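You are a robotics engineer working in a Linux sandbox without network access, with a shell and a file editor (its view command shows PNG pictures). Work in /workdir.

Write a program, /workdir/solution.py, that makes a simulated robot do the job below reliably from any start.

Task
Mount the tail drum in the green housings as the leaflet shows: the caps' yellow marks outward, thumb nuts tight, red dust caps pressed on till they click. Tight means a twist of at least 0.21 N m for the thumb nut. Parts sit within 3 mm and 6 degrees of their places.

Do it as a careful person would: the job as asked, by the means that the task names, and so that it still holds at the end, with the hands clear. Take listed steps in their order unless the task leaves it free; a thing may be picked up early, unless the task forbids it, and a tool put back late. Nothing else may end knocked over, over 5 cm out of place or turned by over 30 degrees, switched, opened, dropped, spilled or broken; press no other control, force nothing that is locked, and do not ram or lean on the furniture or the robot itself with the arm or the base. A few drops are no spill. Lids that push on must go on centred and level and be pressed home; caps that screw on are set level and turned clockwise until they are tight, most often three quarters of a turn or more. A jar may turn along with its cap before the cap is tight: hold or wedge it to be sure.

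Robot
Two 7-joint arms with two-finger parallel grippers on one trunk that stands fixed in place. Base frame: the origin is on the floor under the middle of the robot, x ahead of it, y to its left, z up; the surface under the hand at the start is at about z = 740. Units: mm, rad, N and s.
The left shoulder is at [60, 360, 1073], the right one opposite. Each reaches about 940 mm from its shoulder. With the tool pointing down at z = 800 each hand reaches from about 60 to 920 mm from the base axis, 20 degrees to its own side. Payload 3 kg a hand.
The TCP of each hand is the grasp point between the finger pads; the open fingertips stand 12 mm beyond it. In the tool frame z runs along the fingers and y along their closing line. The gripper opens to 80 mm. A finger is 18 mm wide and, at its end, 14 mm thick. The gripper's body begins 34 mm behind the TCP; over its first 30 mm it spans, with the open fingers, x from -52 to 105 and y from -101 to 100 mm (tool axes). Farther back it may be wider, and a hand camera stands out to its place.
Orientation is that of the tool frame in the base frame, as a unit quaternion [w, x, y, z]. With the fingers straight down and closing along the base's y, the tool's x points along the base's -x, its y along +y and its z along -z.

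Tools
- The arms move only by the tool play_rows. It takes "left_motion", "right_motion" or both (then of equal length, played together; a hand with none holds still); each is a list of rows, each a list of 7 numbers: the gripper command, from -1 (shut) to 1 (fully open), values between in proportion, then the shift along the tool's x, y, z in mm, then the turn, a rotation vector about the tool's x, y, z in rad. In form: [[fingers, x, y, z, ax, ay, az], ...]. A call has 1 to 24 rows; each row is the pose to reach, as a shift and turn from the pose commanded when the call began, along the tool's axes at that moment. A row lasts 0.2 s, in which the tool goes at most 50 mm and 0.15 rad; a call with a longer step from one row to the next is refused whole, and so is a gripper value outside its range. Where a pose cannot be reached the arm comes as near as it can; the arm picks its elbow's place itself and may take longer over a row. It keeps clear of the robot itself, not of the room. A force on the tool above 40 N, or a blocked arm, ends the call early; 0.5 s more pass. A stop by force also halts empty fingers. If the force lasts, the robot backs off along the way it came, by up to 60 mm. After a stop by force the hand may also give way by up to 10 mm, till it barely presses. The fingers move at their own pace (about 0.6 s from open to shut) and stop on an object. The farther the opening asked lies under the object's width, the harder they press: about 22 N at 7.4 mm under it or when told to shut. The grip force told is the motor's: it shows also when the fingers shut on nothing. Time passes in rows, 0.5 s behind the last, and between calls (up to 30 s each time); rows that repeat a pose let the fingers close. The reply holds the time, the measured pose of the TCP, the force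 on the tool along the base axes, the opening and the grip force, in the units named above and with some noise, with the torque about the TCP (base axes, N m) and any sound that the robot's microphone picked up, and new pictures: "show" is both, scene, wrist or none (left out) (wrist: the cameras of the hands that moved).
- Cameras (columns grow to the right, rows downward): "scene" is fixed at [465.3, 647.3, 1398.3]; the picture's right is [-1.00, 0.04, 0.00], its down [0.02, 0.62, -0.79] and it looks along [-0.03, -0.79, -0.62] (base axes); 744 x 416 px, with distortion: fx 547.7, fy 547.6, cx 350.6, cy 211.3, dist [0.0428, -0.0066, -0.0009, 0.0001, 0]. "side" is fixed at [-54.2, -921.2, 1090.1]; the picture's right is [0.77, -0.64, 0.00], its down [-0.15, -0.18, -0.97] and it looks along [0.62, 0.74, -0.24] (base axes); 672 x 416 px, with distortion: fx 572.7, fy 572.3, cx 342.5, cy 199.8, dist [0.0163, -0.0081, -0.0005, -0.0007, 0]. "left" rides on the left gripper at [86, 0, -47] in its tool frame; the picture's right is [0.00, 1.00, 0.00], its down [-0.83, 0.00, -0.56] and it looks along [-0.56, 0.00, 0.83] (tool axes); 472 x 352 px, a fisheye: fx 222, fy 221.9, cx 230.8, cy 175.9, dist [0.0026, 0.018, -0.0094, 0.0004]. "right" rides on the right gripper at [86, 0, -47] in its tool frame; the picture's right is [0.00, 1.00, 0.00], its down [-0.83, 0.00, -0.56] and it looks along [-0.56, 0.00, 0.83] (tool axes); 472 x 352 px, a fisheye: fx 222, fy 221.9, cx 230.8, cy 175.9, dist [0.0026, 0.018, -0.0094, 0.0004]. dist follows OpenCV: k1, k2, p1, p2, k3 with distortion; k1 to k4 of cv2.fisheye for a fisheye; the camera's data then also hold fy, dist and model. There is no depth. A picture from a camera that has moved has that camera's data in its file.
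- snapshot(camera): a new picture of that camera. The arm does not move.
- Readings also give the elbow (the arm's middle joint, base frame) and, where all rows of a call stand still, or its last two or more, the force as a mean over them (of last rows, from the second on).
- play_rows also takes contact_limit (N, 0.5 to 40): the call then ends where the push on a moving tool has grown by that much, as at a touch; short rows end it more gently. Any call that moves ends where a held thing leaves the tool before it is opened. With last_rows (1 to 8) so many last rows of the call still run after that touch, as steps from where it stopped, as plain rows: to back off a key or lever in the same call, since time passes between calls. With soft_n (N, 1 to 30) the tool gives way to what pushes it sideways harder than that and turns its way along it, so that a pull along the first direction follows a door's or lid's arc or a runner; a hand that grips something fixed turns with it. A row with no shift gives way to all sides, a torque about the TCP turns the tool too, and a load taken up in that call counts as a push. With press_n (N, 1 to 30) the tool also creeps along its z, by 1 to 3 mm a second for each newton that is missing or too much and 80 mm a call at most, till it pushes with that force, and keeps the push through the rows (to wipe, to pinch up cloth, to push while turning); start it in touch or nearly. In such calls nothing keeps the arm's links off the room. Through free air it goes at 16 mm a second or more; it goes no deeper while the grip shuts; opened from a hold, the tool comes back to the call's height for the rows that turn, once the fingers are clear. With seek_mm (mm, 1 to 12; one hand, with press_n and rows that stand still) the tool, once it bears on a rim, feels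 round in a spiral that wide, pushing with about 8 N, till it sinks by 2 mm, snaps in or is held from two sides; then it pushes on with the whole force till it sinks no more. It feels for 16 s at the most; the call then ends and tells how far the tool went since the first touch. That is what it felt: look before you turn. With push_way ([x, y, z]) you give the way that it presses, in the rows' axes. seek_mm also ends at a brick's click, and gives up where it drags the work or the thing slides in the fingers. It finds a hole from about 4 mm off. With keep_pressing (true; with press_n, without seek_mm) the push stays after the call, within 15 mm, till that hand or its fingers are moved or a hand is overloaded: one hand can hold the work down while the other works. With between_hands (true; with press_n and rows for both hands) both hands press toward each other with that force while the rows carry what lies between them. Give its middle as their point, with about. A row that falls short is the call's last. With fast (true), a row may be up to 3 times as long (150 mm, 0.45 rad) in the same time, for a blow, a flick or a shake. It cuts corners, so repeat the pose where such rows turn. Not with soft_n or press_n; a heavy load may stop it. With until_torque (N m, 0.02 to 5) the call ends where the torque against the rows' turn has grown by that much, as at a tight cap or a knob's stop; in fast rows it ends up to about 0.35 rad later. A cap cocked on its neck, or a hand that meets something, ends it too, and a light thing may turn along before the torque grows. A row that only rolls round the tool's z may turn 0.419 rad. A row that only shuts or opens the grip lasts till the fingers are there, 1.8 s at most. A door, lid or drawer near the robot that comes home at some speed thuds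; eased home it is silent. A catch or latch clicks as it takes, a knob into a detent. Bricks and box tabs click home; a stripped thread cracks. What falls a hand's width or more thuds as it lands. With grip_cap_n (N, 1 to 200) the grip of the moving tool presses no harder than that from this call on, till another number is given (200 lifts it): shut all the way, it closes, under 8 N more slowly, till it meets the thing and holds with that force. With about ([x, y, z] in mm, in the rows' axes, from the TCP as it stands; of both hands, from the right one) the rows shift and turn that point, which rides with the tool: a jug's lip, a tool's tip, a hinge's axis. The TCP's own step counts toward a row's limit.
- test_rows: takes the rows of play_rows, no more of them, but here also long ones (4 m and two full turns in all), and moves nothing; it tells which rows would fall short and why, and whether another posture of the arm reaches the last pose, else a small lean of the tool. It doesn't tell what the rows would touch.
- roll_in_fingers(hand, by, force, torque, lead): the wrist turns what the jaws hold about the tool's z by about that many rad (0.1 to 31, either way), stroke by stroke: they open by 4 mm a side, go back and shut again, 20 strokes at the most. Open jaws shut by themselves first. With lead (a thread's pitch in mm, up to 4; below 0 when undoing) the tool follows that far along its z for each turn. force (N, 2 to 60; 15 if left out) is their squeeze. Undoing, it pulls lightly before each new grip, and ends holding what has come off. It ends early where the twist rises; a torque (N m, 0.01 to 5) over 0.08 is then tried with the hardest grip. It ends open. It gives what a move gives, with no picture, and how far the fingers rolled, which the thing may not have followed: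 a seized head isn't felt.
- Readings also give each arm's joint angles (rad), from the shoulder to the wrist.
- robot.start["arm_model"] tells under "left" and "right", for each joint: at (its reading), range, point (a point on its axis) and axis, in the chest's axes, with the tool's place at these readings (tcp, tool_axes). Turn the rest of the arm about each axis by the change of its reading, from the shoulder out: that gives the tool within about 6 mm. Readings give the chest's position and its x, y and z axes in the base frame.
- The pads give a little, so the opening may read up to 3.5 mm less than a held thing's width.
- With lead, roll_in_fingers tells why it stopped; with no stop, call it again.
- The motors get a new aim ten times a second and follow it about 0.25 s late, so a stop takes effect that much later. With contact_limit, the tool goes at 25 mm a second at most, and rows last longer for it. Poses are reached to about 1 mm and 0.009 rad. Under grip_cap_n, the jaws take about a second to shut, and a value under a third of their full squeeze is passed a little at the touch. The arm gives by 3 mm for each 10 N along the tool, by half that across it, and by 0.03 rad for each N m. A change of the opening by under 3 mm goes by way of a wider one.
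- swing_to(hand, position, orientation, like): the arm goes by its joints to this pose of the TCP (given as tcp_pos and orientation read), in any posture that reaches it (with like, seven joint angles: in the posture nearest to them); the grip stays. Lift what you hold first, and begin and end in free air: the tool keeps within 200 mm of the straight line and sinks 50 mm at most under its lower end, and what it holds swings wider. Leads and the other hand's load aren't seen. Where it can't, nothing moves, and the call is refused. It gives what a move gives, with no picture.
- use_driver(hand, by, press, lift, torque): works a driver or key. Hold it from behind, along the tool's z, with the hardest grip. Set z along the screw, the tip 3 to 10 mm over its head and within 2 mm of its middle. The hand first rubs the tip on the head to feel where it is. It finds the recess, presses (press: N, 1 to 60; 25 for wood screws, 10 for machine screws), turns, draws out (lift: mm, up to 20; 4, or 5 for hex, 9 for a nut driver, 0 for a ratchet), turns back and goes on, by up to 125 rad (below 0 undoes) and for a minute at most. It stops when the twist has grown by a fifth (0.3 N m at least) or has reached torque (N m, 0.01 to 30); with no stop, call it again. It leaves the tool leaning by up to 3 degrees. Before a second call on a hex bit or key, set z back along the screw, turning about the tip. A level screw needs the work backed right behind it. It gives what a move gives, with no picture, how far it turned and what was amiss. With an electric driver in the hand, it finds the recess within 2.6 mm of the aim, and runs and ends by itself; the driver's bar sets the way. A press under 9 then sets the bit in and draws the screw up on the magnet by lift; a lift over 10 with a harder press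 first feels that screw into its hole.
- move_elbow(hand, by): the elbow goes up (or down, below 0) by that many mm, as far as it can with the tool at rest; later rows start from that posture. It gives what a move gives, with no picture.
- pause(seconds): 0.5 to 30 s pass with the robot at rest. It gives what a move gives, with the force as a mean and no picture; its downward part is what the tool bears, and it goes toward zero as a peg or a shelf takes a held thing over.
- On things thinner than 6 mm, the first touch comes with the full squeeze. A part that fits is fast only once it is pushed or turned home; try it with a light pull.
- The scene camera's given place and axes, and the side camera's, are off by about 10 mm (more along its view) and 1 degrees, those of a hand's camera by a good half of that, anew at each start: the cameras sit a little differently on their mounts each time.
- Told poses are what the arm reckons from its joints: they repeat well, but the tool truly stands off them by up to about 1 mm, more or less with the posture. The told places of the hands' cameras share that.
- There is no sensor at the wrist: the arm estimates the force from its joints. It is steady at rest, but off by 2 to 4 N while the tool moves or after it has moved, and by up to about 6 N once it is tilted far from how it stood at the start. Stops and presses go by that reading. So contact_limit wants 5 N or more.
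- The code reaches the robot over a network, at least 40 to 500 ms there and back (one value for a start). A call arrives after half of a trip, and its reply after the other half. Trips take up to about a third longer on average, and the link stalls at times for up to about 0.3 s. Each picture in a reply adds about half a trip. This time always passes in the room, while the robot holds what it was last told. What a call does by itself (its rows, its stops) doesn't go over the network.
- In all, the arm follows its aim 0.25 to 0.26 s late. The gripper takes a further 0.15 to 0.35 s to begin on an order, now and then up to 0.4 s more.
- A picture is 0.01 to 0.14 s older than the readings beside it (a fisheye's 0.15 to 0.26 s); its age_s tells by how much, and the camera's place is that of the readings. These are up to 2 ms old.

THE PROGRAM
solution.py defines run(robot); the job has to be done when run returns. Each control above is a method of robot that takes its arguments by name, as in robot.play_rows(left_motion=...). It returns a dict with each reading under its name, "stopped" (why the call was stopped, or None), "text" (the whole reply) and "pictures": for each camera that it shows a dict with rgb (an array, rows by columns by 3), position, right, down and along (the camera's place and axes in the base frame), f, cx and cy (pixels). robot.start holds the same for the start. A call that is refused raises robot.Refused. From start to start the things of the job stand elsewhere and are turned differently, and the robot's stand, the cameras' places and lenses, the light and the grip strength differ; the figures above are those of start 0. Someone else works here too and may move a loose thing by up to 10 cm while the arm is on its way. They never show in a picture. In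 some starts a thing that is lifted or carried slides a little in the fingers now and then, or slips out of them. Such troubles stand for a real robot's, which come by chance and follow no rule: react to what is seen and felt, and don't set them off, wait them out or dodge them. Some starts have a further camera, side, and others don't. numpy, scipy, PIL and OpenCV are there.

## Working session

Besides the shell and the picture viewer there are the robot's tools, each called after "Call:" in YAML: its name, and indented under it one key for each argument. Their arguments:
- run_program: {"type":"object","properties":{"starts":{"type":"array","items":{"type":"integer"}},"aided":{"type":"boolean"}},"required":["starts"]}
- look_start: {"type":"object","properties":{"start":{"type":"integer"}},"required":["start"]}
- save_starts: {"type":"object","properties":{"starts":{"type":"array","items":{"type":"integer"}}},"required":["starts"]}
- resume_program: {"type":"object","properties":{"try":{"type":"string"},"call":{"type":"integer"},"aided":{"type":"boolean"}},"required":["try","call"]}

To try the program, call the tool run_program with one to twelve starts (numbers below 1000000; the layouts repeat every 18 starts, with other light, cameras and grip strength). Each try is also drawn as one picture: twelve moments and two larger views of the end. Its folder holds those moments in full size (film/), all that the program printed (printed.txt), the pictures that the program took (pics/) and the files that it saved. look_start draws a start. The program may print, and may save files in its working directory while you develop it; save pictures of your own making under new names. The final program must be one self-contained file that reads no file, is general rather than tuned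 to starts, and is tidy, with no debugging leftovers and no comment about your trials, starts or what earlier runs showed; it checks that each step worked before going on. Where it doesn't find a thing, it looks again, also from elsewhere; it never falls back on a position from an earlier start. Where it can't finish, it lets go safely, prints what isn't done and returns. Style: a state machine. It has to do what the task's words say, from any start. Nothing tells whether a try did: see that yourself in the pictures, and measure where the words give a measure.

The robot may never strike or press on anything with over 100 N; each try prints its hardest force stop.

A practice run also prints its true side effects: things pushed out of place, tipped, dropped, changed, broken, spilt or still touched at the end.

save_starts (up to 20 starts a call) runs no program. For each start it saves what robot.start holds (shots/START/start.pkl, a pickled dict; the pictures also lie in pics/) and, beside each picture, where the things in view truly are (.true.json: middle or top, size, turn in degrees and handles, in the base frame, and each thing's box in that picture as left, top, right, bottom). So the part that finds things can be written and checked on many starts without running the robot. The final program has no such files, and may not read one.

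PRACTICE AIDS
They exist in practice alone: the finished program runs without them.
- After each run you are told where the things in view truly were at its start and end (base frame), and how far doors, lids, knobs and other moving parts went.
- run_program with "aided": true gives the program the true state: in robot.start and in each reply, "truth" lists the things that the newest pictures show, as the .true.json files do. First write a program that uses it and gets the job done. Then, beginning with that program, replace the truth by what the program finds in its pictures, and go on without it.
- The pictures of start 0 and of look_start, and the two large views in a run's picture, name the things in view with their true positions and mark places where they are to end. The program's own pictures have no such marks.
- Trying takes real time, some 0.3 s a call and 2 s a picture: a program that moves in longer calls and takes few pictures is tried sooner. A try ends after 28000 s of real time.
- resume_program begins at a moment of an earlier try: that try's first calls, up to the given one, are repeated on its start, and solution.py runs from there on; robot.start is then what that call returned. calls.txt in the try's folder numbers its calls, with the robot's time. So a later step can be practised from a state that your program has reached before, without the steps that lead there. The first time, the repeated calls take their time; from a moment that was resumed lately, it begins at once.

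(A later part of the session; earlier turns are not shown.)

```bash
cd /workdir && cat src/d_calib.py src/e_find.py
```

```text
# ---------------------------------------------------------------- how a camera really sits

GRAIN_CELL = 0.7


def wood_grain(view, grid):
    """The bench's fine pattern as seen from above, and where the view shows bare wood."""
    pixels = view.project(grid)
    rgb = sample(view.rgb, pixels, cv2.INTER_CUBIC).clip(0) + 1
    grey, soft = rgb.sum(2), cv2.GaussianBlur(rgb, (0, 0), 2)
    fine = cv2.GaussianBlur(grey, (0, 0), 1.0) / cv2.GaussianBlur(grey, (0, 0), 4) - 1
    red, yellow = soft[..., 0] / soft[..., 1], soft[..., 1] / soft[..., 2]
    bare = (red > 1.05) & (red < 1.8) & (yellow > 1.2) & (yellow < 2.6) & (np.abs(fine) < 0.08)
    bare &= view.inside(pixels) & (np.linalg.norm(grid - view.pose.p, axis=-1) < 280)
    bare = cv2.erode(bare.astype(np.uint8), np.ones((7, 7)))
    return fine * bare, bare


def match_peak(scores):
    """The place of a clear peak in a map of scores, from the map's middle, or None."""
    _, top, _, (x, y) = cv2.minMaxLoc(scores)
    if top < 0.55 or min(x, y) == 0 or max(x, y) == len(scores) - 1:
        return None
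    s = scores[y - 1:y + 2, x - 1:x + 2]
    mixed = (s[0, 0] + s[2, 2] - s[0, 2] - s[2, 0]) / 4
    curvature = [[s[1, 0] + s[1, 2] - 2 * top, mixed], [mixed, s[0, 1] + s[2, 1] - 2 * top]]
    fine = np.linalg.lstsq(curvature, [(s[1, 0] - s[1, 2]) / 2, (s[0, 1] - s[2, 1]) / 2], rcond=None)[0]
    return None if np.abs(fine).max() > 1 else np.array([x, y]) - len(scores) // 2 + fine


def grain_tracks(views, centre, reach):
    """Patches of wood that several views show: lists of (view number, ray)."""
    cells, half = 520, 16
    steps = (np.arange(cells) - cells / 2) * GRAIN_CELL
    grid = np.stack([*np.meshgrid(centre[0] + steps, centre[1] + steps), np.full((cells, cells), BENCH)], -1)
    grains, bares = zip(*[wood_grain(view, grid) for view in views])
    whole = [cv2.boxFilter(bare.astype(np.float32), -1, (2 * half + 1,) * 2) > 0.97 for bare in bares]
    wide, tracks = half + reach, []
    for y, x in itertools.product(range(wide + 1, cells - wide - 1, 22), repeat=2):
        seeing = sorted((k for k in range(len(views)) if whole[k][y, x]),
                        key=lambda k: norm(views[k].pose.p - grid[y, x]))
        spots = [(k, grid[y, x]) for k in seeing[:1]]
        for k in seeing[1:]:
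            patch = grains[seeing[0]][y - half:y + half + 1, x - half:x + half + 1]
            around = grains[k][y - wide:y + wide + 1, x - wide:x + wide + 1]
            shift = match_peak(cv2.matchTemplate(around, patch, cv2.TM_CCOEFF_NORMED))
            if shift is not None:
                spots.append((k, grid[y, x] + GRAIN_CELL * np.append(shift, 0)))
        if len(spots) > 1:
            tracks.append([(k, views[k].rays(views[k].project(spot))) for k, spot in spots])
    return tracks


def mount_error(views, centre):
    """The camera's true pose in its told one, from how the wood moves between views, or None."""
    scale, guess = np.repeat([1, 0.01], 3), np.zeros(6)
    for reach, jitter in ((30, False), (8, False), (4, True)):
        tracks = grain_tracks(views, centre, reach)
        if len(tracks) < 25:
            return None
        track = np.array([n for n, spots in enumerate(tracks) for _ in spots])
        source = np.array([k for spots in tracks for k, _ in spots])
        rays = np.array([ray for spots in tracks for _, ray in spots])

        def misfit(x):
            spots, nearness = np.zeros((len(rays), 2)), np.zeros((len(rays), 1))
            for k, view in enumerate(views):
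                camera = view.told @ Pose().nudged(x[:6] * scale)
                if jitter:
                    camera = camera.nudged(x[6 * k + 6:6 * k + 12] * scale)
                hits = on_plane(camera, rays[source == k], BENCH)
                spots[source == k] = hits[:, :2]
                nearness[source == k] = 200 / np.linalg.norm(hits - camera.p, axis=1, keepdims=True)
            means = np.stack([np.bincount(track, column) for column in spots.T], 1) / np.bincount(track)[:, None]
            return np.concatenate([((spots - means[track]) * nearness / (0.15 if jitter else 0.4)).ravel(),
                                   x[:6] / np.repeat([8, 1.5], 3),
                                   (x[6:].reshape(-1, 6) / np.repeat([0.3, 0.15], 3)).ravel()])

        start = np.concatenate([guess, np.zeros(6 * len(views) * jitter)])
        best = least_squares(misfit, start, loss="cauchy" if jitter else "soft_l1", f_scale=1.5, max_nfev=30)
        guess = best.x[:6]
        error = Pose().nudged(guess * scale)
        for view in views:
            view.pose = view.told @ error
    well_seen = np.sum(np.bincount(source) >= 10) >= 4
    return error if well_seen and np.median(np.abs(best.fun[:2 * len(rays)])) < 1.5 else None


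# ---------------------------------------------------------------- finding things

COUNTS = {"drum": 1, "shaft": 1, "spacer": 2, "bearing": 2, "disc": 2, "cap": 2, "nut": 4, "dust cap": 2}
TINTS = {"drum": "black", "shaft": "grey", "spacer": "brass", "bearing": "steel", "disc": "blue",
         "cap": "green", "nut": "brass", "dust cap": "red"}
# How a part can rest: the height of its origin over the bench, and whether its z is upright.
RESTS = {
    "drum": ((28, False), (46.5, False)),
    "shaft": ((28, False), (8, False)),
    "spacer": ((13, False), (12.5, True)),
    "bearing": ((20, False), (7, True)),
    "disc": ((40, False), (4, True)),
    "cap": ((0, True),),
    "nut": ((7.5, True),),
    "dust cap": ((8, True),),
}
CELL = 3.0
FAN = np.array([level(angle)[:2] for angle in np.arange(20) * np.pi / 10])


@dataclass(eq=False)
class Part:
    """A part of the kit where it was last seen."""
    kind: str
    pose: Pose
    merit: float = 1.0

    @property
    def shape(self):
        return SHAPES[self.kind]

    @property
    def upright(self):
        return abs(self.pose.axis[2]) > 0.7

    @property
    def round(self):
        """Whether the part is the same from all sides."""
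        return not has_yaw(self.kind, self.upright)


def resting(kind, spot, height, upright, yaw):
    place = [spot[0], spot[1], BENCH + height]
    return Pose(place, turn(yaw * EZ)) if upright else Pose.along(place, level(yaw))


def floor_grid(centre, half):
    xs, ys = (c + np.arange(-h, h + 1, CELL) for c, h in zip(centre, half))
    return np.stack([*np.meshgrid(xs, ys, indexing="ij"), np.full((len(xs), len(ys)), BENCH)], -1)


def plan_view(views, points, tints):
    """The tints at the points as the views agree on them, the nearer views counting more."""
    total, weights = np.zeros((*points.shape[:-1], len(tints))), np.full(points.shape[:-1], 1e-3)
    for view in views:
        pixels = view.project(points)
        weight = sample(view.clear, pixels) * (250 / np.linalg.norm(points - view.pose.p, axis=-1).clip(200)) ** 4
        total += weight[..., None] * np.stack([sample(view.tints[tint], pixels) for tint in tints], -1)
        weights += weight
    return np.moveaxis(total / weights[..., None], -1, 0).astype(np.float32)


def best_views(views, point, count=4):
    """The nearest views that show this place."""
    around = point + np.array([[0, 0, 0], [12, 0, 0], [-12, 0, 0], [0, 12, 0], [0, -12, 0]])
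    showing = [view for view in views if sample(view.clear, view.project(around)).mean() > 0.7]
    showing.sort(key=lambda view: norm(view.pose.p - point))
    return [view for view in showing[:count] if norm(view.pose.p - point) < 1.6 * norm(showing[0].pose.p - point)]


def outline(pixels, margin):
    """Evenly spread points on the convex outline of each set of pixels, moved out by the margin."""
    corners = np.take_along_axis(pixels, (pixels @ FAN.T).argmax(1)[..., None], 1) + margin * FAN
    corners = np.concatenate([corners, corners[:, :1]], 1)
    run = np.linalg.norm(np.diff(corners, axis=1, prepend=corners[:, :1]), axis=-1).cumsum(1)
    lanes = 2 * np.arange(len(pixels))[:, None]
    known, wanted = (run / run[:, -1:] + lanes).ravel(), np.arange(0.5, 40) / 40 + lanes
    return np.stack([np.interp(wanted, known, corners[..., k].ravel()) for k in (0, 1)], -1)


def colour_match(kind, poses, views):
    """For each pose: how much more of the part's colour lies in its outline than round it, and the wood round it."""
    points = np.array([pose(SHAPES[kind].core) for pose in poses])
    sums = np.zeros((5, len(poses)))
    for view in views:
        pixels = view.project(points)
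        around = outline(pixels, 1.5 + 3 * view.focal[0] / norm(view.pose.p - poses[0].p))
        inner, outer = sample(view.clear, pixels), sample(view.clear, around)
        own = view.tints[TINTS[kind]]
        sums += [(sample(own, pixels) * inner).sum(1), inner.sum(1), (sample(own, around) * outer).sum(1),
                 (sample(view.tints["wood"], around) * outer).sum(1), outer.sum(1)]
    return sums[0] / (sums[1] + 3) - sums[2] / (sums[4] + 1), sums[3] / (sums[4] + 1)


def has_yaw(kind, upright):
    return kind == "cap" or not upright


def footprint_peaks(kind, rest, grid, views):
    """Places and yaws at which the part's footprint matches its colour in the plan view, the best first."""
    own = plan_view(views, grid + EZ * (rest[0] or FLANGE), [TINTS[kind]])[0]
    shape = SHAPES[kind]
    reach = CELL * (np.abs(shape.core).max() // CELL + 6)
    window = floor_grid((0, 0), (reach, reach)) + EZ * (rest[0] or FLANGE - 3)
    yaws, scores = np.arange(0, 180, 7.5) * DEG if has_yaw(kind, rest[1]) else [0.0], []
    for yaw in yaws:
        gap = shape.gap(resting(kind, (0, 0), *rest, yaw).inv(window))
        inner, outer = ramp(gap, 1.5, -1.5), ramp(gap, 2, 5) * ramp(gap, 14, 11)
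        scores.append(cv2.filter2D(own, -1, (inner / inner.sum() - outer / outer.sum()).astype(np.float32)))
    score, turned = np.max(scores, 0), np.argmax(scores, 0)
    peaks = map(tuple, np.argwhere((score == ndimage.maximum_filter(score, 9)) & (score > 0.12)))
    return [(grid[peak], yaws[turned[peak]]) for peak in sorted(peaks, key=lambda peak: -score[peak])]


def slide_onto(kind, rest, spot, yaw, views):
    """The resting pose near this spot and yaw whose outline best holds the part's colour."""
    yaws = (0, -1, 1) if has_yaw(kind, rest[1]) else (0,)
    moves = np.array(list(itertools.product((0, -1, 1), (0, -1, 1), yaws))) * [3, 3, 8 * DEG]
    state = np.array([spot[0], spot[1], yaw])
    for share in (1, 0.7, 0.5, 0.3):
        trials = state + moves * share
        poses = [resting(kind, trial, *rest, trial[2]) for trial in trials]
        contrast, wood = colour_match(kind, poses, views)
        best = contrast.argmax()
        state = trials[best]
    return poses[best], contrast[best] * ramp(wood[best], 0, 0.6)


def marks_outward(pose, views):
    """The cap's pose, turned end for end if its yellow marks are on the other side."""
    strip = np.array([[x, 13.7, FLANGE] for x in (-54, -46, -38, -30, 30, 38, 46, 54)])
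    options = [pose, Pose(pose.p, pose.R @ turn(np.pi * EZ))]
    return max(options, key=lambda option: plan_view(views, option(strip), ["brass"]).mean())


def fit_resting(kind, guess, views, off=3.0):
    """Fits a part that rests at a known height."""
    upright = abs(guess.axis[2]) > 0.7
    if kind == "cap":
        guess = marks_outward(guess, views)
    swing = 0.01 if upright and kind != "cap" else 2.5 * off
    reaches = [reach for reach in (9, 7, 5, 4, 3, 2, 1.5, 1.5) if reach < 2 * off]
    return fit(SHAPES[kind], guess, views, [off, off, 0.4, 0.3, 0.3, swing], reaches=reaches)


def appraise(kind, guess, views, off=3.0):
    """The part as fitted near the guess, with a merit from its colour and its edges."""
    result = fit_resting(kind, guess, views, off)
    contrast, wood = colour_match(kind, [result.pose], views)
    return Part(kind, result.pose, float(np.sqrt(max(contrast[0], 0) * ramp(wood[0], 0, 0.6)) * result.support))


def find_parts(kind, views, centre, half, ignore=lambda spot: False):
    """Parts of one kind in a rectangle of the bench, the likeliest first."""
    grid, found = floor_grid(centre, half), []
    for rest in RESTS[kind]:
        trials = []
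        for spot, yaw in [peak for peak in footprint_peaks(kind, rest, grid, views) if not ignore(peak[0])][:24]:
            near = best_views(views, spot + EZ * rest[0])
            if near:
                trials.append((*slide_onto(kind, rest, spot, yaw, near), yaw, near))
        for pose, colour, yaw, near in sorted(trials, key=lambda trial: -trial[1])[:2 * COUNTS[kind] + 4]:
            if colour > 0.1:
                guesses = [pose]
                if kind in ("spacer", "bearing") and not rest[1]:
                    guesses += [slide_onto(kind, rest, pose.p, yaw + k * 36 * DEG, near)[0] for k in range(1, 5)]
                found += [appraise(kind, guess, near) for guess in guesses]
    return distinct(found)


def distinct(parts):
    """The parts without the poorer of any two that would fill the same room."""
    kept = []
    for part in sorted(parts, key=lambda part: -part.merit):
        points = part.pose(part.shape.core)
        if not any(np.mean(other.shape.gap(other.pose.inv(points)) < 3) > 0.2 for other in kept):
            kept.append(part)
    return kept


def best_pattern(views, grid, yaws, pattern):
    """The score and pose at which a pattern best matches the plan view; pattern(x, y) gives tints with their areas."""
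    window, best = floor_grid((0, 0), (261, 261)), (0, None)
    plans = plan_view(views, grid, [tint for tint, _ in pattern(0, 0)])
    for yaw in yaws:
        x, y, _ = np.moveaxis(window @ turn(yaw * EZ), -1, 0)
        score = np.prod([cv2.filter2D(plan, -1, area.astype(np.float32) / area.sum())
                         for plan, (_, area) in zip(plans, pattern(x, np.abs(y)))], 0)
        if score.max() > best[0]:
            best = score.max(), Pose(grid.reshape(-1, 3)[score.argmax()], turn(yaw * EZ))
    return best


def find_base(views):
    """The base plate with its two housings, its y toward the robot's left."""
    score, place = best_pattern(views, floor_grid((550, 0), (400, 500)) + EZ * (AXIS_HEIGHT - 8), np.arange(-88, 90, 4) * DEG,
                                lambda x, y: [("green", (abs(x) < 58) & (abs(y - HOUSING_Y) < 16)), ("grey", (abs(x) < 45) & (y < 35))])
    if score < 0.3:
        return None
    near = best_views(views, place.p, 6)
    return fit(BASE, place.shifted(8 * EZ), near, [6, 6, 0.5, 0.2, 0.2, 4], reaches=(8, 6, 4, 3, 2, 1.5))


def find_leaflet(views, base):
    """The pose of the leaflet that stands behind the base, or None."""
    def foot(x, y):
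        return [("grey", (abs(x - 18) < 15) & (y < 205)), ("wood", (abs(x + 18) < 15) & (y < 205)),
                ("wood", (abs(x - 12) < 12) & (abs(y - 238) < 14))]
    score, place = best_pattern(views, floor_grid(base.p[:2] + [200, 0], (160, 400)), np.arange(-30, 31, 2) * DEG, foot)
    if score < 0.15:
        return None
    return fit(LEAFLET, place @ Pose(R=turn(LEAFLET_LEAN * EY)), views, [8, 12, 0.3, 0.1, 0.5, 2], place.R,
               reaches=(8, 6, 4, 3, 2)).pose
```

```bash
cd /workdir && cat src/f_arm.py src/g_bench.py
```

```text
# ---------------------------------------------------------------- the arms

DOWN = np.diag([-1.0, 1.0, -1.0])
CRUISE = BENCH + 170        # height of the tool between places
HOVER = 70.0                # how far back from a grasp the hand looks at it
PLAY = 4.5                  # between an open finger and what it is to take
TOUCH = 7.0                 # the push that counts as a touch, in N
FULL_STRETCH, CRAMPED = 716.0, 178.0    # the limits of the way from the shoulder to the wrist
UPRIGHT_POSTURE = [0.0, -0.2, 0.0, 2.4, 0.0, 1.0, -0.5]
HAND_BODY = np.vstack([hand_shape(40.0).cloud[::23], CAMERA_BODY.cloud[::11], Shape().cylinder(50, -230, -110).cloud[::47]])


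class Trouble(Exception):
    """A step did not work out."""


def down(yaw, pitch=0.0, roll=0.0):
    """A tool pointing down; with no yaw its camera is on the robot's side."""
    return turn(yaw * EZ) @ turn(pitch * EY) @ turn(roll * EX) @ DOWN


def between(start, goal, step=45.0, angle=0.14):
    """Poses on the straight way to the goal, one for each row."""
    shift, spin = goal.p - start.p, rotvec_of(goal.R @ start.R.T)
    count = int(max(norm(shift) / step, norm(spin) / angle)) + 1
    return [start.nudged(np.concatenate([shift, spin]) * k / count) for k in range(1, count + 1)]


class Link:
    """The line to the robot, and its latest reply."""

    def __init__(self, robot):
        self.robot, self.reply, self.sounds = robot, robot.start, ""
        self.arms, self.leaflet = [Arm(self, side) for side in HANDS], None

    @property
    def snapped(self):
        return "snap" in self.sounds or "click" in self.sounds

    def ask(self, control, **arguments):
        try:
            return getattr(self.robot, control)(**arguments)
        except self.robot.Refused as refusal:
            raise Trouble(f"the robot refused a call: {refusal}") from None

    def call(self, control, **arguments):
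        self.reply = self.ask(control, **arguments)
        self.sounds += " ".join(line for line in self.reply["text"].splitlines() if line.startswith("heard"))
        return self.reply

    def play(self, paths, look=False, **options):
        """Takes each arm through its poses, together; gives the arms' views at the end if asked."""
        count = max(map(len, paths.values())) + 2 * look
        paths = {arm: path + path[-1:] * (count - len(path)) for arm, path in paths.items()}
        origins = {arm: arm.pose for arm in paths}
        for first in range(0, count, 24):
            motions = {f"{arm.side}_motion": arm.rows(origins[arm], path[first:first + 24])
                       for arm, path in paths.items()}
            show = {"show": "wrist"} if look and first + 24 >= count else {}
            self.call("play_rows", **motions, **show, **options)
            for arm in self.arms:
                arm.mind_load()
            if self.reply["stopped"] and not options:
                raise Trouble(f"a move was {self.reply['stopped']}")
            if self.reply["stopped"]:
                break
            origins = {arm: path[first:first + 24][-1] for arm, path in paths.items()}
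        return [arm.look() for arm in paths] if look else None


class Arm:
    """One arm with its gripper and camera."""

    def __init__(self, link, side):
        self.link, self.side = link, side
        self.sign = 1 if side == "left" else -1
        chest = Pose(link.reply["chest position"], np.array(link.reply["chest axes"]).T)
        self.shoulder = chest([60, 360 * self.sign, 0])
        self.home = Pose([380, 450 * self.sign, BENCH + 270], down(-20 * DEG * self.sign))
        self.grip, self.held, self.held_width, self.ready_to_mount = 1.0, None, 0.0, False
        self.mounts, self.camera_error = [], Pose()
        self.sighting = None, None

    def reading(self, name):
        return self.link.reply[f"{self.side}_{name}"]

    @property
    def told(self):
        return Pose(self.reading("tcp_pos"), Rotation.from_quat(np.roll(self.reading("orientation"), -1)).as_matrix())

    @property
    def pose(self):
        """The tool's pose; a picture's camera pose tells it more steadily than the joints do."""
        reply, view = self.sighting
        return view.tool if reply is self.link.reply else self.told

    @property
    def width(self):
        return self.reading("gripper_width")

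    @property
    def mount(self):
        """The camera's told pose in the tool's axes."""
        turns = Rotation.from_matrix([mount.R for mount in self.mounts])
        return Pose(np.mean([mount.p for mount in self.mounts], 0), turns.mean().as_matrix())

    def look(self):
        """The view from where the hand is now."""
        reply = self.link.reply
        if self.sighting[0] is not reply:
            pictures = reply.get("pictures") or {}
            if self.side not in pictures:
                pictures = self.link.ask("snapshot", camera=self.side)["pictures"]
            view = View(pictures[self.side])
            if len(self.mounts) < 24:
                self.mounts.append(self.told.inv @ view.told)
            view.pose, view.tool = view.told @ self.camera_error, view.told @ self.mount.inv
            view.screens = [(hand_shape(self.width), view.tool)]
            if self.held:
                view.screens.append((self.held.shape, view.tool @ self.held.pose))
            self.sighting = reply, view
        return self.sighting[1]

    def rows(self, origin, poses):
        steps = [origin.inv @ pose for pose in poses]
        return [[float(x) for x in (self.grip, *step.p, *rotvec_of(step.R))] for step in steps]

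    def spare_yaw(self, tool):
        """The tool's yaw, counted from the middle of the range that the wrist has at this place."""
        return wrap(heading(-tool.R[:, 0]) - heading(tool.p - self.shoulder) + self.sign * 45 * DEG)

    def wrist(self, tool):
        """Where the wrist must be for this tool pose, as seen from the shoulder."""
        flange = tool([0, 0, -207]) - self.shoulder
        return flange - 88 * unit(flange - flange @ tool.axis * tool.axis)

    def stretch(self, tool):
        return norm(self.wrist(tool))

    def elbow_room(self, tool):
        return norm(self.wrist(tool)[:2])

    def reaches(self, tool):
        return self.stretch(tool) < FULL_STRETCH and self.elbow_room(tool) > CRAMPED and abs(self.spare_yaw(tool)) < 155 * DEG

    def strain(self, tool):
        """A cost for a grasp near an end of the arm's reach or its wrist's range, the other arm or the leaflet."""
        poses = [tool, tool @ Pose(-HOVER * EZ)]
        if not all(map(self.reaches, poses)):
            return np.inf
        from_other_shoulder = norm((self.wrist(tool) + 720 * self.sign * EY)[:2])
        return (3 * ramp(max(map(self.stretch, poses)), 670, FULL_STRETCH)
                + 3 * ramp(min(map(self.elbow_room, poses)), 220, CRAMPED) + (self.spare_yaw(tool) / 2) ** 2
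                + 4 * ramp(-self.sign * poses[1].p[1], 180, 330) + 6 * ramp(from_other_shoulder, 260, 200)
                + max(0, 12 - self.leaflet_gap(poses)))

    def nearest(self, tool):
        """This tool pose, drawn toward the shoulder or away from it until it is within easy reach."""
        outward = 5 * unit((tool.p - self.shoulder) * [1, 1, 0])
        while self.stretch(tool) > FULL_STRETCH - 20:
            tool = tool.shifted(-outward)
        while self.elbow_room(tool) < CRAMPED + 50:
            tool = tool.shifted(outward)
        return tool

    def way(self, start, goal, step=45.0):
        """Poses on a straight line to the goal, turning the way round that the wrist allows."""
        yaws = [heading(-tool.R[:, 0]) for tool in (start, goal)]
        wound = self.sign * (self.reading("joint angles")[6] + 45 * DEG)
        swing = (self.spare_yaw(goal) - wound - wrap(self.spare_yaw(start) - wound)
                 + wrap(heading(goal.p - self.shoulder) - heading(start.p - self.shoulder)))
        first, last = (turn(-yaw * EZ) @ tool.R for yaw, tool in zip(yaws, (start, goal)))
        lean = rotvec_of(last @ first.T)
        count = int(max(norm(goal.p - start.p) / step, (abs(swing) + norm(lean)) / 0.14)) + 1
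        return [Pose(start.p + (goal.p - start.p) * share, turn((yaws[0] + swing * share) * EZ) @ turn(lean * share) @ first)
                for share in np.arange(1, count + 1) / count]

    def leaflet_gap(self, tools):
        """How near the hand comes to the leaflet in these poses."""
        leaflet = self.link.leaflet
        return min(LEAFLET.gap((leaflet.inv @ tool)(HAND_BODY)).min() for tool in tools) if leaflet else np.inf

    def route(self, goal, height=CRUISE, step=45.0):
        """Poses that go up to a safe height, across and down to the goal; higher if the leaflet is in the way."""
        start = self.pose
        for top in height + np.array([0, 40, 80, 120]):
            rise, above = (tool.shifted(EZ * max(0, top - tool.p[2])) for tool in (start, goal))
            across = self.way(rise, above, step)
            if self.leaflet_gap(across) > min(20, self.leaflet_gap([rise, above]) - 3):
                break
        return between(start, rise, step) * int(top > start.p[2]) + across + between(above, goal, step) * int(top > goal.p[2])

    def can_go(self, path):
        """Whether the robot finds this way clear of its joints' ends and of itself."""
        rows = np.array(self.rows(self.pose, path[::-(len(path) // 24 + 1)][::-1]))
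        for before, spin in zip(rows[:, 4:], rows[1:, 4:]):
            if norm(spin - before) > np.pi:
                spin -= 2 * np.pi * unit(spin)
        return "every row is in reach" in self.link.ask("test_rows", **{f"{self.side}_motion": rows.tolist()})["text"]

    def swing(self, goal, posture):
        """Goes to the goal by the joints and ends in about this posture, if the robot finds a way."""
        orientation = np.roll(Rotation.from_matrix(goal.R).as_quat(), 1)
        with suppress(Trouble):
            self.link.call("swing_to", hand=self.side, position=goal.p.tolist(), orientation=orientation.tolist(),
                           like=[float(angle) for angle in posture])
        self.mind_load()

    def unwind(self):
        """Sets the elbow upright again, up in free air, once the first and third joints have crept round."""
        joints = self.reading("joint angles")
        if abs(joints[0] - joints[2]) > 1.1 and self.pose.axis[2] < -0.85 and not self.holds("drum"):
            self.rise(CRUISE + 50)
            self.swing(self.pose, [*UPRIGHT_POSTURE[:6], joints[6]])

    def plan(self, goal, height=CRUISE, step=45.0, onward=()):
        """A route that the arm can follow, if need be from a fresh posture at home, or None."""
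        self.unwind()
        while True:
            for top in (height, height - 35):
                path = self.route(goal, top, step)
                if self.can_go(path + list(onward)):
                    return path
            if self.holds("drum") or self.pose.near(self.home, 5, 3):
                return None
            self.play(self.route(self.home, min(height, max(self.pose.p[2], height - 35))))
            self.swing(self.home, UPRIGHT_POSTURE)
            if not self.pose.near(self.home, 5, 3):
                return None

    def play(self, path, look=False, **options):
        views = self.link.play({self: path}, look, **options)
        return views[0] if look else None

    def move(self, goal, step=45.0, look=False, **options):
        return self.play(between(self.pose, goal, step), look, **options)

    def travel(self, goal, height=CRUISE, look=False, step=45.0):
        view = self.play(self.plan(goal, height, step) or self.route(goal, height, step), look)
        if not self.pose.near(goal, 10, 6):
            raise Trouble(f"the {self.side} hand did not get to where it was sent")
        return view

    def rise(self, height=CRUISE):
        """Lifts the tool straight up out of the work."""
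        if self.pose.p[2] < height - 5:
            self.move(self.pose.shifted((height - self.pose.p[2]) * EZ), step=25)

    def feel(self, goal, force=TOUCH, look=False, slack=3.0):
        """Moves slowly to the goal, but no farther than to a push of this force.

        The force is only estimated, so a stop well short of the goal counts when it comes twice at the same place.
        """
        left = np.inf
        while True:
            view = self.move(goal, 5, look, contact_limit=force)
            was, left = left, norm(goal.p - self.pose.p)
            if not self.link.reply["stopped"] or left < slack or was - left < 1.5:
                return view
            self.move(self.pose.shifted(3 * unit(self.pose.p - goal.p)))

    def set_opening(self, opening):
        self.grip = float(np.clip(opening / 40 - 1, -1, 1))

    def fingers(self, opening, look=False):
        """Opens or shuts the fingers with the tool at rest."""
        self.set_opening(opening)
        return self.play([self.pose] * 2, look)

    def holds(self, kind):
        return bool(self.held) and self.held.kind == kind

    def take_up(self, part, to_mount):
        """Notes that the fingers hold this part; its pose is in the tool's axes."""
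        self.held, self.held_width, self.ready_to_mount = part, self.width, to_mount

    def let_go(self, play=PLAY):
        self.held = None
        self.fingers(self.width + 1 + 2 * play)

    def mind_load(self):
        if self.held and self.width < self.held_width - 4:
            kind, self.held = self.held.kind, None
            with suppress(Trouble):
                self.fingers(self.held_width + 2 * PLAY)
            raise Trouble(f"the {kind} slipped out of the fingers")

    def check_hold(self, view, screens=()):
        """The held part's pose in the tool's axes as this view shows it, allowing for a slide in the fingers.

        One picture tells little about depth, so a small part is taken to slide only toward the fingertips.
        """
        held, tool = self.held, view.tool
        view.screens = view.screens[:1]
        best = fit(held.shape, tool @ held.pose, [view], [0.4, 0.6, 0.4, 0.1, 0.5, 0.1], tool.R, screens, (3, 2, 1.5, 1.5))
        if best.support < 0.85 * held.merit:
            spread = [2.5 if max(SIZES[held.kind]) > 30 else 0.3, 0.6, 2.5, 0.1, 5, 0.1]
            guesses = [tool @ held.pose.nudged(np.array([0, 0, drop, 0, tilt * DEG, 0]))
                       for drop in (-3, 0, 3, 6, 9) for tilt in (0, -8, 8, -16, 16)]
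            slid = max((fit(held.shape, guess, [view], spread, tool.R, screens) for guess in guesses),
                       key=lambda result: result.support)
            if slid.support > best.support + 0.1:
                best, held.pose = slid, tool.inv @ slid.pose
            held.merit = max(best.support, 0.5)
        view.screens.append((held.shape, best.pose))
        return tool.inv @ best.pose


# ---------------------------------------------------------------- what lies on the bench, and how to take it

TRAY_FLOOR = 4.0
CLUTTER_HEIGHT = 60.0       # what is assumed of things on the bench that belong to other jobs
RINGS = ("spacer", "bearing")
# How far over a part's origin the TCP may be, the best first: across a lying part, by its faces, round an upright one.
ACROSS = {"drum": (2, 6), "shaft": (2, 6), "spacer": (1, 7), "bearing": (0, 5.5)}
BY_FACES = {"spacer": (4, 13), "bearing": (8, 19), "disc": (26,)}
UPRIGHT = {"spacer": (10,), "bearing": (0,), "disc": (0,), "cap": (28, 32), "nut": (8.5, 12), "dust cap": (6, 11)}
# The cardboard trays look like the bench. Each runs from under its part toward the robot's left.
TRAYS = {
    "shaft": Shape().box([-26, -95, 0], [26, 210, TRAY_FLOOR]).box([-24, -66, 0], [24, -50, 30])
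    .box([-24, 50, 0], [24, 66, 30]).box([-26, 125, 0], [26, 195, 30]),
    "disc": Shape().box([-28, -12, 0], [28, 122, TRAY_FLOOR]).box([-20, -9, 0], [20, 9, 32])
    .box([-20, 36, 0], [20, 58, 30]).box([-15, 90, 0], [15, 112, 24]),
}


@lru_cache
def hand_points(opening):
    """Points on the fingers and on the underside of the hand."""
    cloud = np.vstack([hand_shape(opening).cloud, CAMERA_BODY.cloud])
    return cloud[cloud[:, 2] > -34.5][::2]


@dataclass
class Grasp:
    """A way to take a part: the tool's pose, the part's width between the pads, and how awkward it is."""
    arm: Arm
    part: Part
    tool: Pose
    width: float
    cost: float
    to_mount: bool

    @property
    def opening(self):
        return min(80.0, self.width + 2 * PLAY)


def holds(part, to_mount):
    """Tool poses for a part, with its width and a small cost; only some hold it as it has to be mounted."""
    kind, (radius, half) = part.kind, SIZES[part.kind]
    pitches = [(0, 0)] + [(pitch * DEG, 0) for pitch in (-22, -12, 12, 22)]
    leans, opposite, ways = pitches[:1] if to_mount else pitches, np.array([0, np.pi]), []
    if kind == "cap":
        ways.append((heading(part.pose.R[:, 0]) + opposite, 2 * half, UPRIGHT[kind], leans))
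    elif part.upright:
        ways.append((np.arange(0, 360, 15) * DEG, 2 * radius, UPRIGHT[kind], leans))
    else:
        yaws = heading(part.pose.axis) + opposite
        if kind in ACROSS:
            ways.append((yaws, 2 * radius, ACROSS[kind], leans + [(0, roll * DEG) for roll in (-20, -10, 10, 20)]))
        if kind == "disc" or (kind in BY_FACES and not to_mount):
            ways.append((yaws + np.pi / 2, 2 * half, BY_FACES[kind], pitches))
    floor = min(part.pose(part.shape.cloud)[:, 2].min(), BENCH + TRAY_FLOOR)
    for yaws, width, heights, leans in ways:
        for yaw, height, (pitch, roll) in itertools.product(yaws, heights, leans):
            R = down(yaw, pitch, roll)
            tool = Pose(part.pose.p - height * (R if kind == "disc" else down(yaw, 0, roll))[:, 2], R)
            dip = max(floor, BENCH) + 2.5 - tool(hand_points(width + 2 * PLAY))[:, 2].min()
            if dip <= 0 or not roll:
                cost = 0.15 * (height - heights[0]) + 2 * abs(pitch) + 2 * abs(roll) + max(dip - 8, 0)
                yield tool.shifted(max(dip, 0) * EZ), width, cost


class Bench:
    """The base, the parts that are mounted on it, and the loose things round it."""

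    def __init__(self, base):
        self.base = base
        self.mounted = set()        # the seats that are filled
        self.loose, self.trays, self.views, self.leaflet, self.clutter = [], [], [], None, None
        self.failed = []            # arms and tool poses with which a part could not be taken

    def level_base(self):
        self.base = Pose([*self.base.p[:2], BENCH + AXIS_HEIGHT], turn(heading(self.base.R[:, 0]) * EZ))

    def lying(self, kind):
        return [part for part in self.loose if part.kind == kind]

    def on_seats(self, but=None):
        return [(SHAPES[seat.kind], self.base @ seat.pose) for seat in self.mounted if seat != but]

    def on_base(self, spot):
        return bool((np.abs(self.base.inv(spot)[:2]) < [70, 115]).all())

    def take_stock(self, views, wanted):
        """Finds loose parts anew; wanted tells the kinds, and how many of each there should be."""
        self.views = (list(views) + self.views)[:8]
        others = [part for part in self.loose if part.kind not in wanted]
        middle = self.base.p[:2] - [20, 0]
        found = distinct(others + [part for kind in wanted if wanted[kind] > 0
                                   for part in find_parts(kind, views, middle, (335, 500), self.on_base)])
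        found = [part for kind in wanted for part in
                 [part for part in found if part.kind == kind and part.merit > 0.12][:wanted[kind]]]
        for part in found:
            self.note_tray(part)
        self.loose = others + [self.settled(part, views) for part in found]
        self.note_clutter()

    def settled(self, part, views):
        """The part as it fits best on the bench or, if it is close to one, on a tray's floor."""
        foot, near = part.pose.p * [1, 1, 0] + BENCH * EZ, best_views(views, part.pose.p)
        if not near or part.kind in ("drum", *TRAYS) or all(tray.gap(place.inv(foot)) > 15 for tray, place in self.trays):
            return part
        ray = near[0].pose.p - part.pose.p
        raised = appraise(part.kind, part.pose.shifted(TRAY_FLOOR * ray / ray[2]), near)
        return raised if raised.merit > part.merit else part

    def remember(self, views):
        """Keeps the latest close views beside those of the survey."""
        self.views = self.views[:8] + (self.views[8:] + views)[-6:]

    def find_again(self, part, views):
        """The part as found within a hand's breadth of where it was, or None."""
        self.remember(views)
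        others = [other for other in self.loose if other is not part]
        found = [self.settled(seen, views) for seen in find_parts(part.kind, views, part.pose.p[:2], (150, 150), self.on_base)
                 if all(norm(seen.pose.p - other.pose.p) > 10 for other in others)]
        return max((seen for seen in found if seen.merit > 0.2), key=lambda seen: seen.merit, default=None)

    def note_tray(self, part):
        if part.kind in TRAYS and part.pose.p[2] > BENCH + 20:
            leftward = heading(part.pose.axis * np.sign(part.pose.axis[1]))
            place = Pose([*part.pose.p[:2], BENCH], turn((leftward - np.pi / 2) * EZ))
            self.trays = [tray for tray in self.trays if norm(tray[1].p - place.p) > 30] + [(TRAYS[part.kind], place)]

    def note_clutter(self):
        """Maps what else stands on the bench: the places amid the wood behind which no picture shows any."""
        grid = floor_grid(self.base.p[:2], (330, 690))[::2, ::2] + 45 * EZ
        free = np.max([sample(view.bare_wood, view.project(grid)) for view in self.views], 0) > 0.5
        patches = ndimage.label(free)[0]
        top = ndimage.binary_closing(patches == np.bincount(patches[free], minlength=1).argmax(), np.ones((15, 15)))
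        spots = grid[ndimage.binary_opening(top & ~free)]
        if self.leaflet:
            spots = spots[LEAFLET.gap(self.leaflet.inv(spots)) > 90]
        self.clutter = None
        self.clutter = cKDTree(spots[self.room(spots) > 42, :2])

    def room(self, points, but=()):
        """How far each point is from the nearest known thing, up to 60 mm."""
        gaps = np.full(len(points), 60.0)
        if self.clutter is not None:
            beside = self.clutter.query(points[:, :2], distance_upper_bound=70)[0] - 8
            gaps = np.minimum(gaps, np.maximum(beside, points[:, 2] - BENCH - CLUTTER_HEIGHT))
        loose = [(part.shape, part.pose) for part in self.loose if part not in but]
        fixed = [(BASE, self.base)] + [(LEAFLET, self.leaflet)] * bool(self.leaflet)
        for shape, pose in fixed + self.on_seats() + self.trays + loose:
            local = pose.inv(points)
            near = ((local > shape.bounds[0] - 60) & (local < shape.bounds[1] + 60)).all(1)
            gaps[near] = np.minimum(gaps[near], shape.gap(local[near]))
        return gaps

    def misses(self, arm, tool):
        """A cost for the failed tries that had this hand about where this tool pose has it."""
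        return sum(2.5 * (other.near(tool, 20, 8) + other.near(tool, 20, 35)) for who, other in self.failed if who is arm)

    def awkwardness(self, arm, tool, opening, but=()):
        """Zero for a tool pose with room and reach to spare, above 5 where the hand would touch something."""
        strain = arm.strain(tool)
        return strain if np.isinf(strain) else strain + max(0, 6 - self.room(tool(hand_points(opening)), but).min())

    def grasps(self, parts, arms, to_mount=True, gone=()):
        """All the ways for these arms to take one of these parts, the best first, as if some things were gone."""
        grasps = [Grasp(arm, part, *hold, to_mount) for part in parts for arm in arms for hold in holds(part, to_mount)]
        for grasp in grasps:
            grasp.cost += (self.awkwardness(grasp.arm, grasp.tool, grasp.opening, [grasp.part, *gone])
                           + self.misses(grasp.arm, grasp.tool) + 0.7 * arms.index(grasp.arm))
        return sorted((grasp for grasp in grasps if np.isfinite(grasp.cost)), key=lambda grasp: grasp.cost)

    def free_spots(self, radius, arms):
        """Places of bare bench for a thing of this radius that all these arms reach, the best for the last arm first."""
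        spots = floor_grid(self.base.p[:2] - [50, 0], (210, 400))[::4, ::4].reshape(-1, 3)
        spots = spots[[all(250 < arm.stretch(Pose(spot + 20 * EZ, DOWN)) < 680 and arm.sign * spot[1] > -260 for arm in arms)
                       for spot in spots]]
        ring = np.array([level(angle) * (radius + out) for angle in np.arange(12) * 30 * DEG for out in (-10, 10, 25)])
        wood = plan_view(self.views, spots[:, None] + ring, ["wood"])[0].mean(1)
        score = (np.minimum(self.room(spots + 2 * EZ) - radius, 30) + 0.4 * self.room(spots + 70 * EZ)
                 + 60 * wood - 0.05 * np.abs(spots[:, 1] - self.base.p[1] - 240 * arms[-1].sign))
        return spots[np.argsort(-score)]
```

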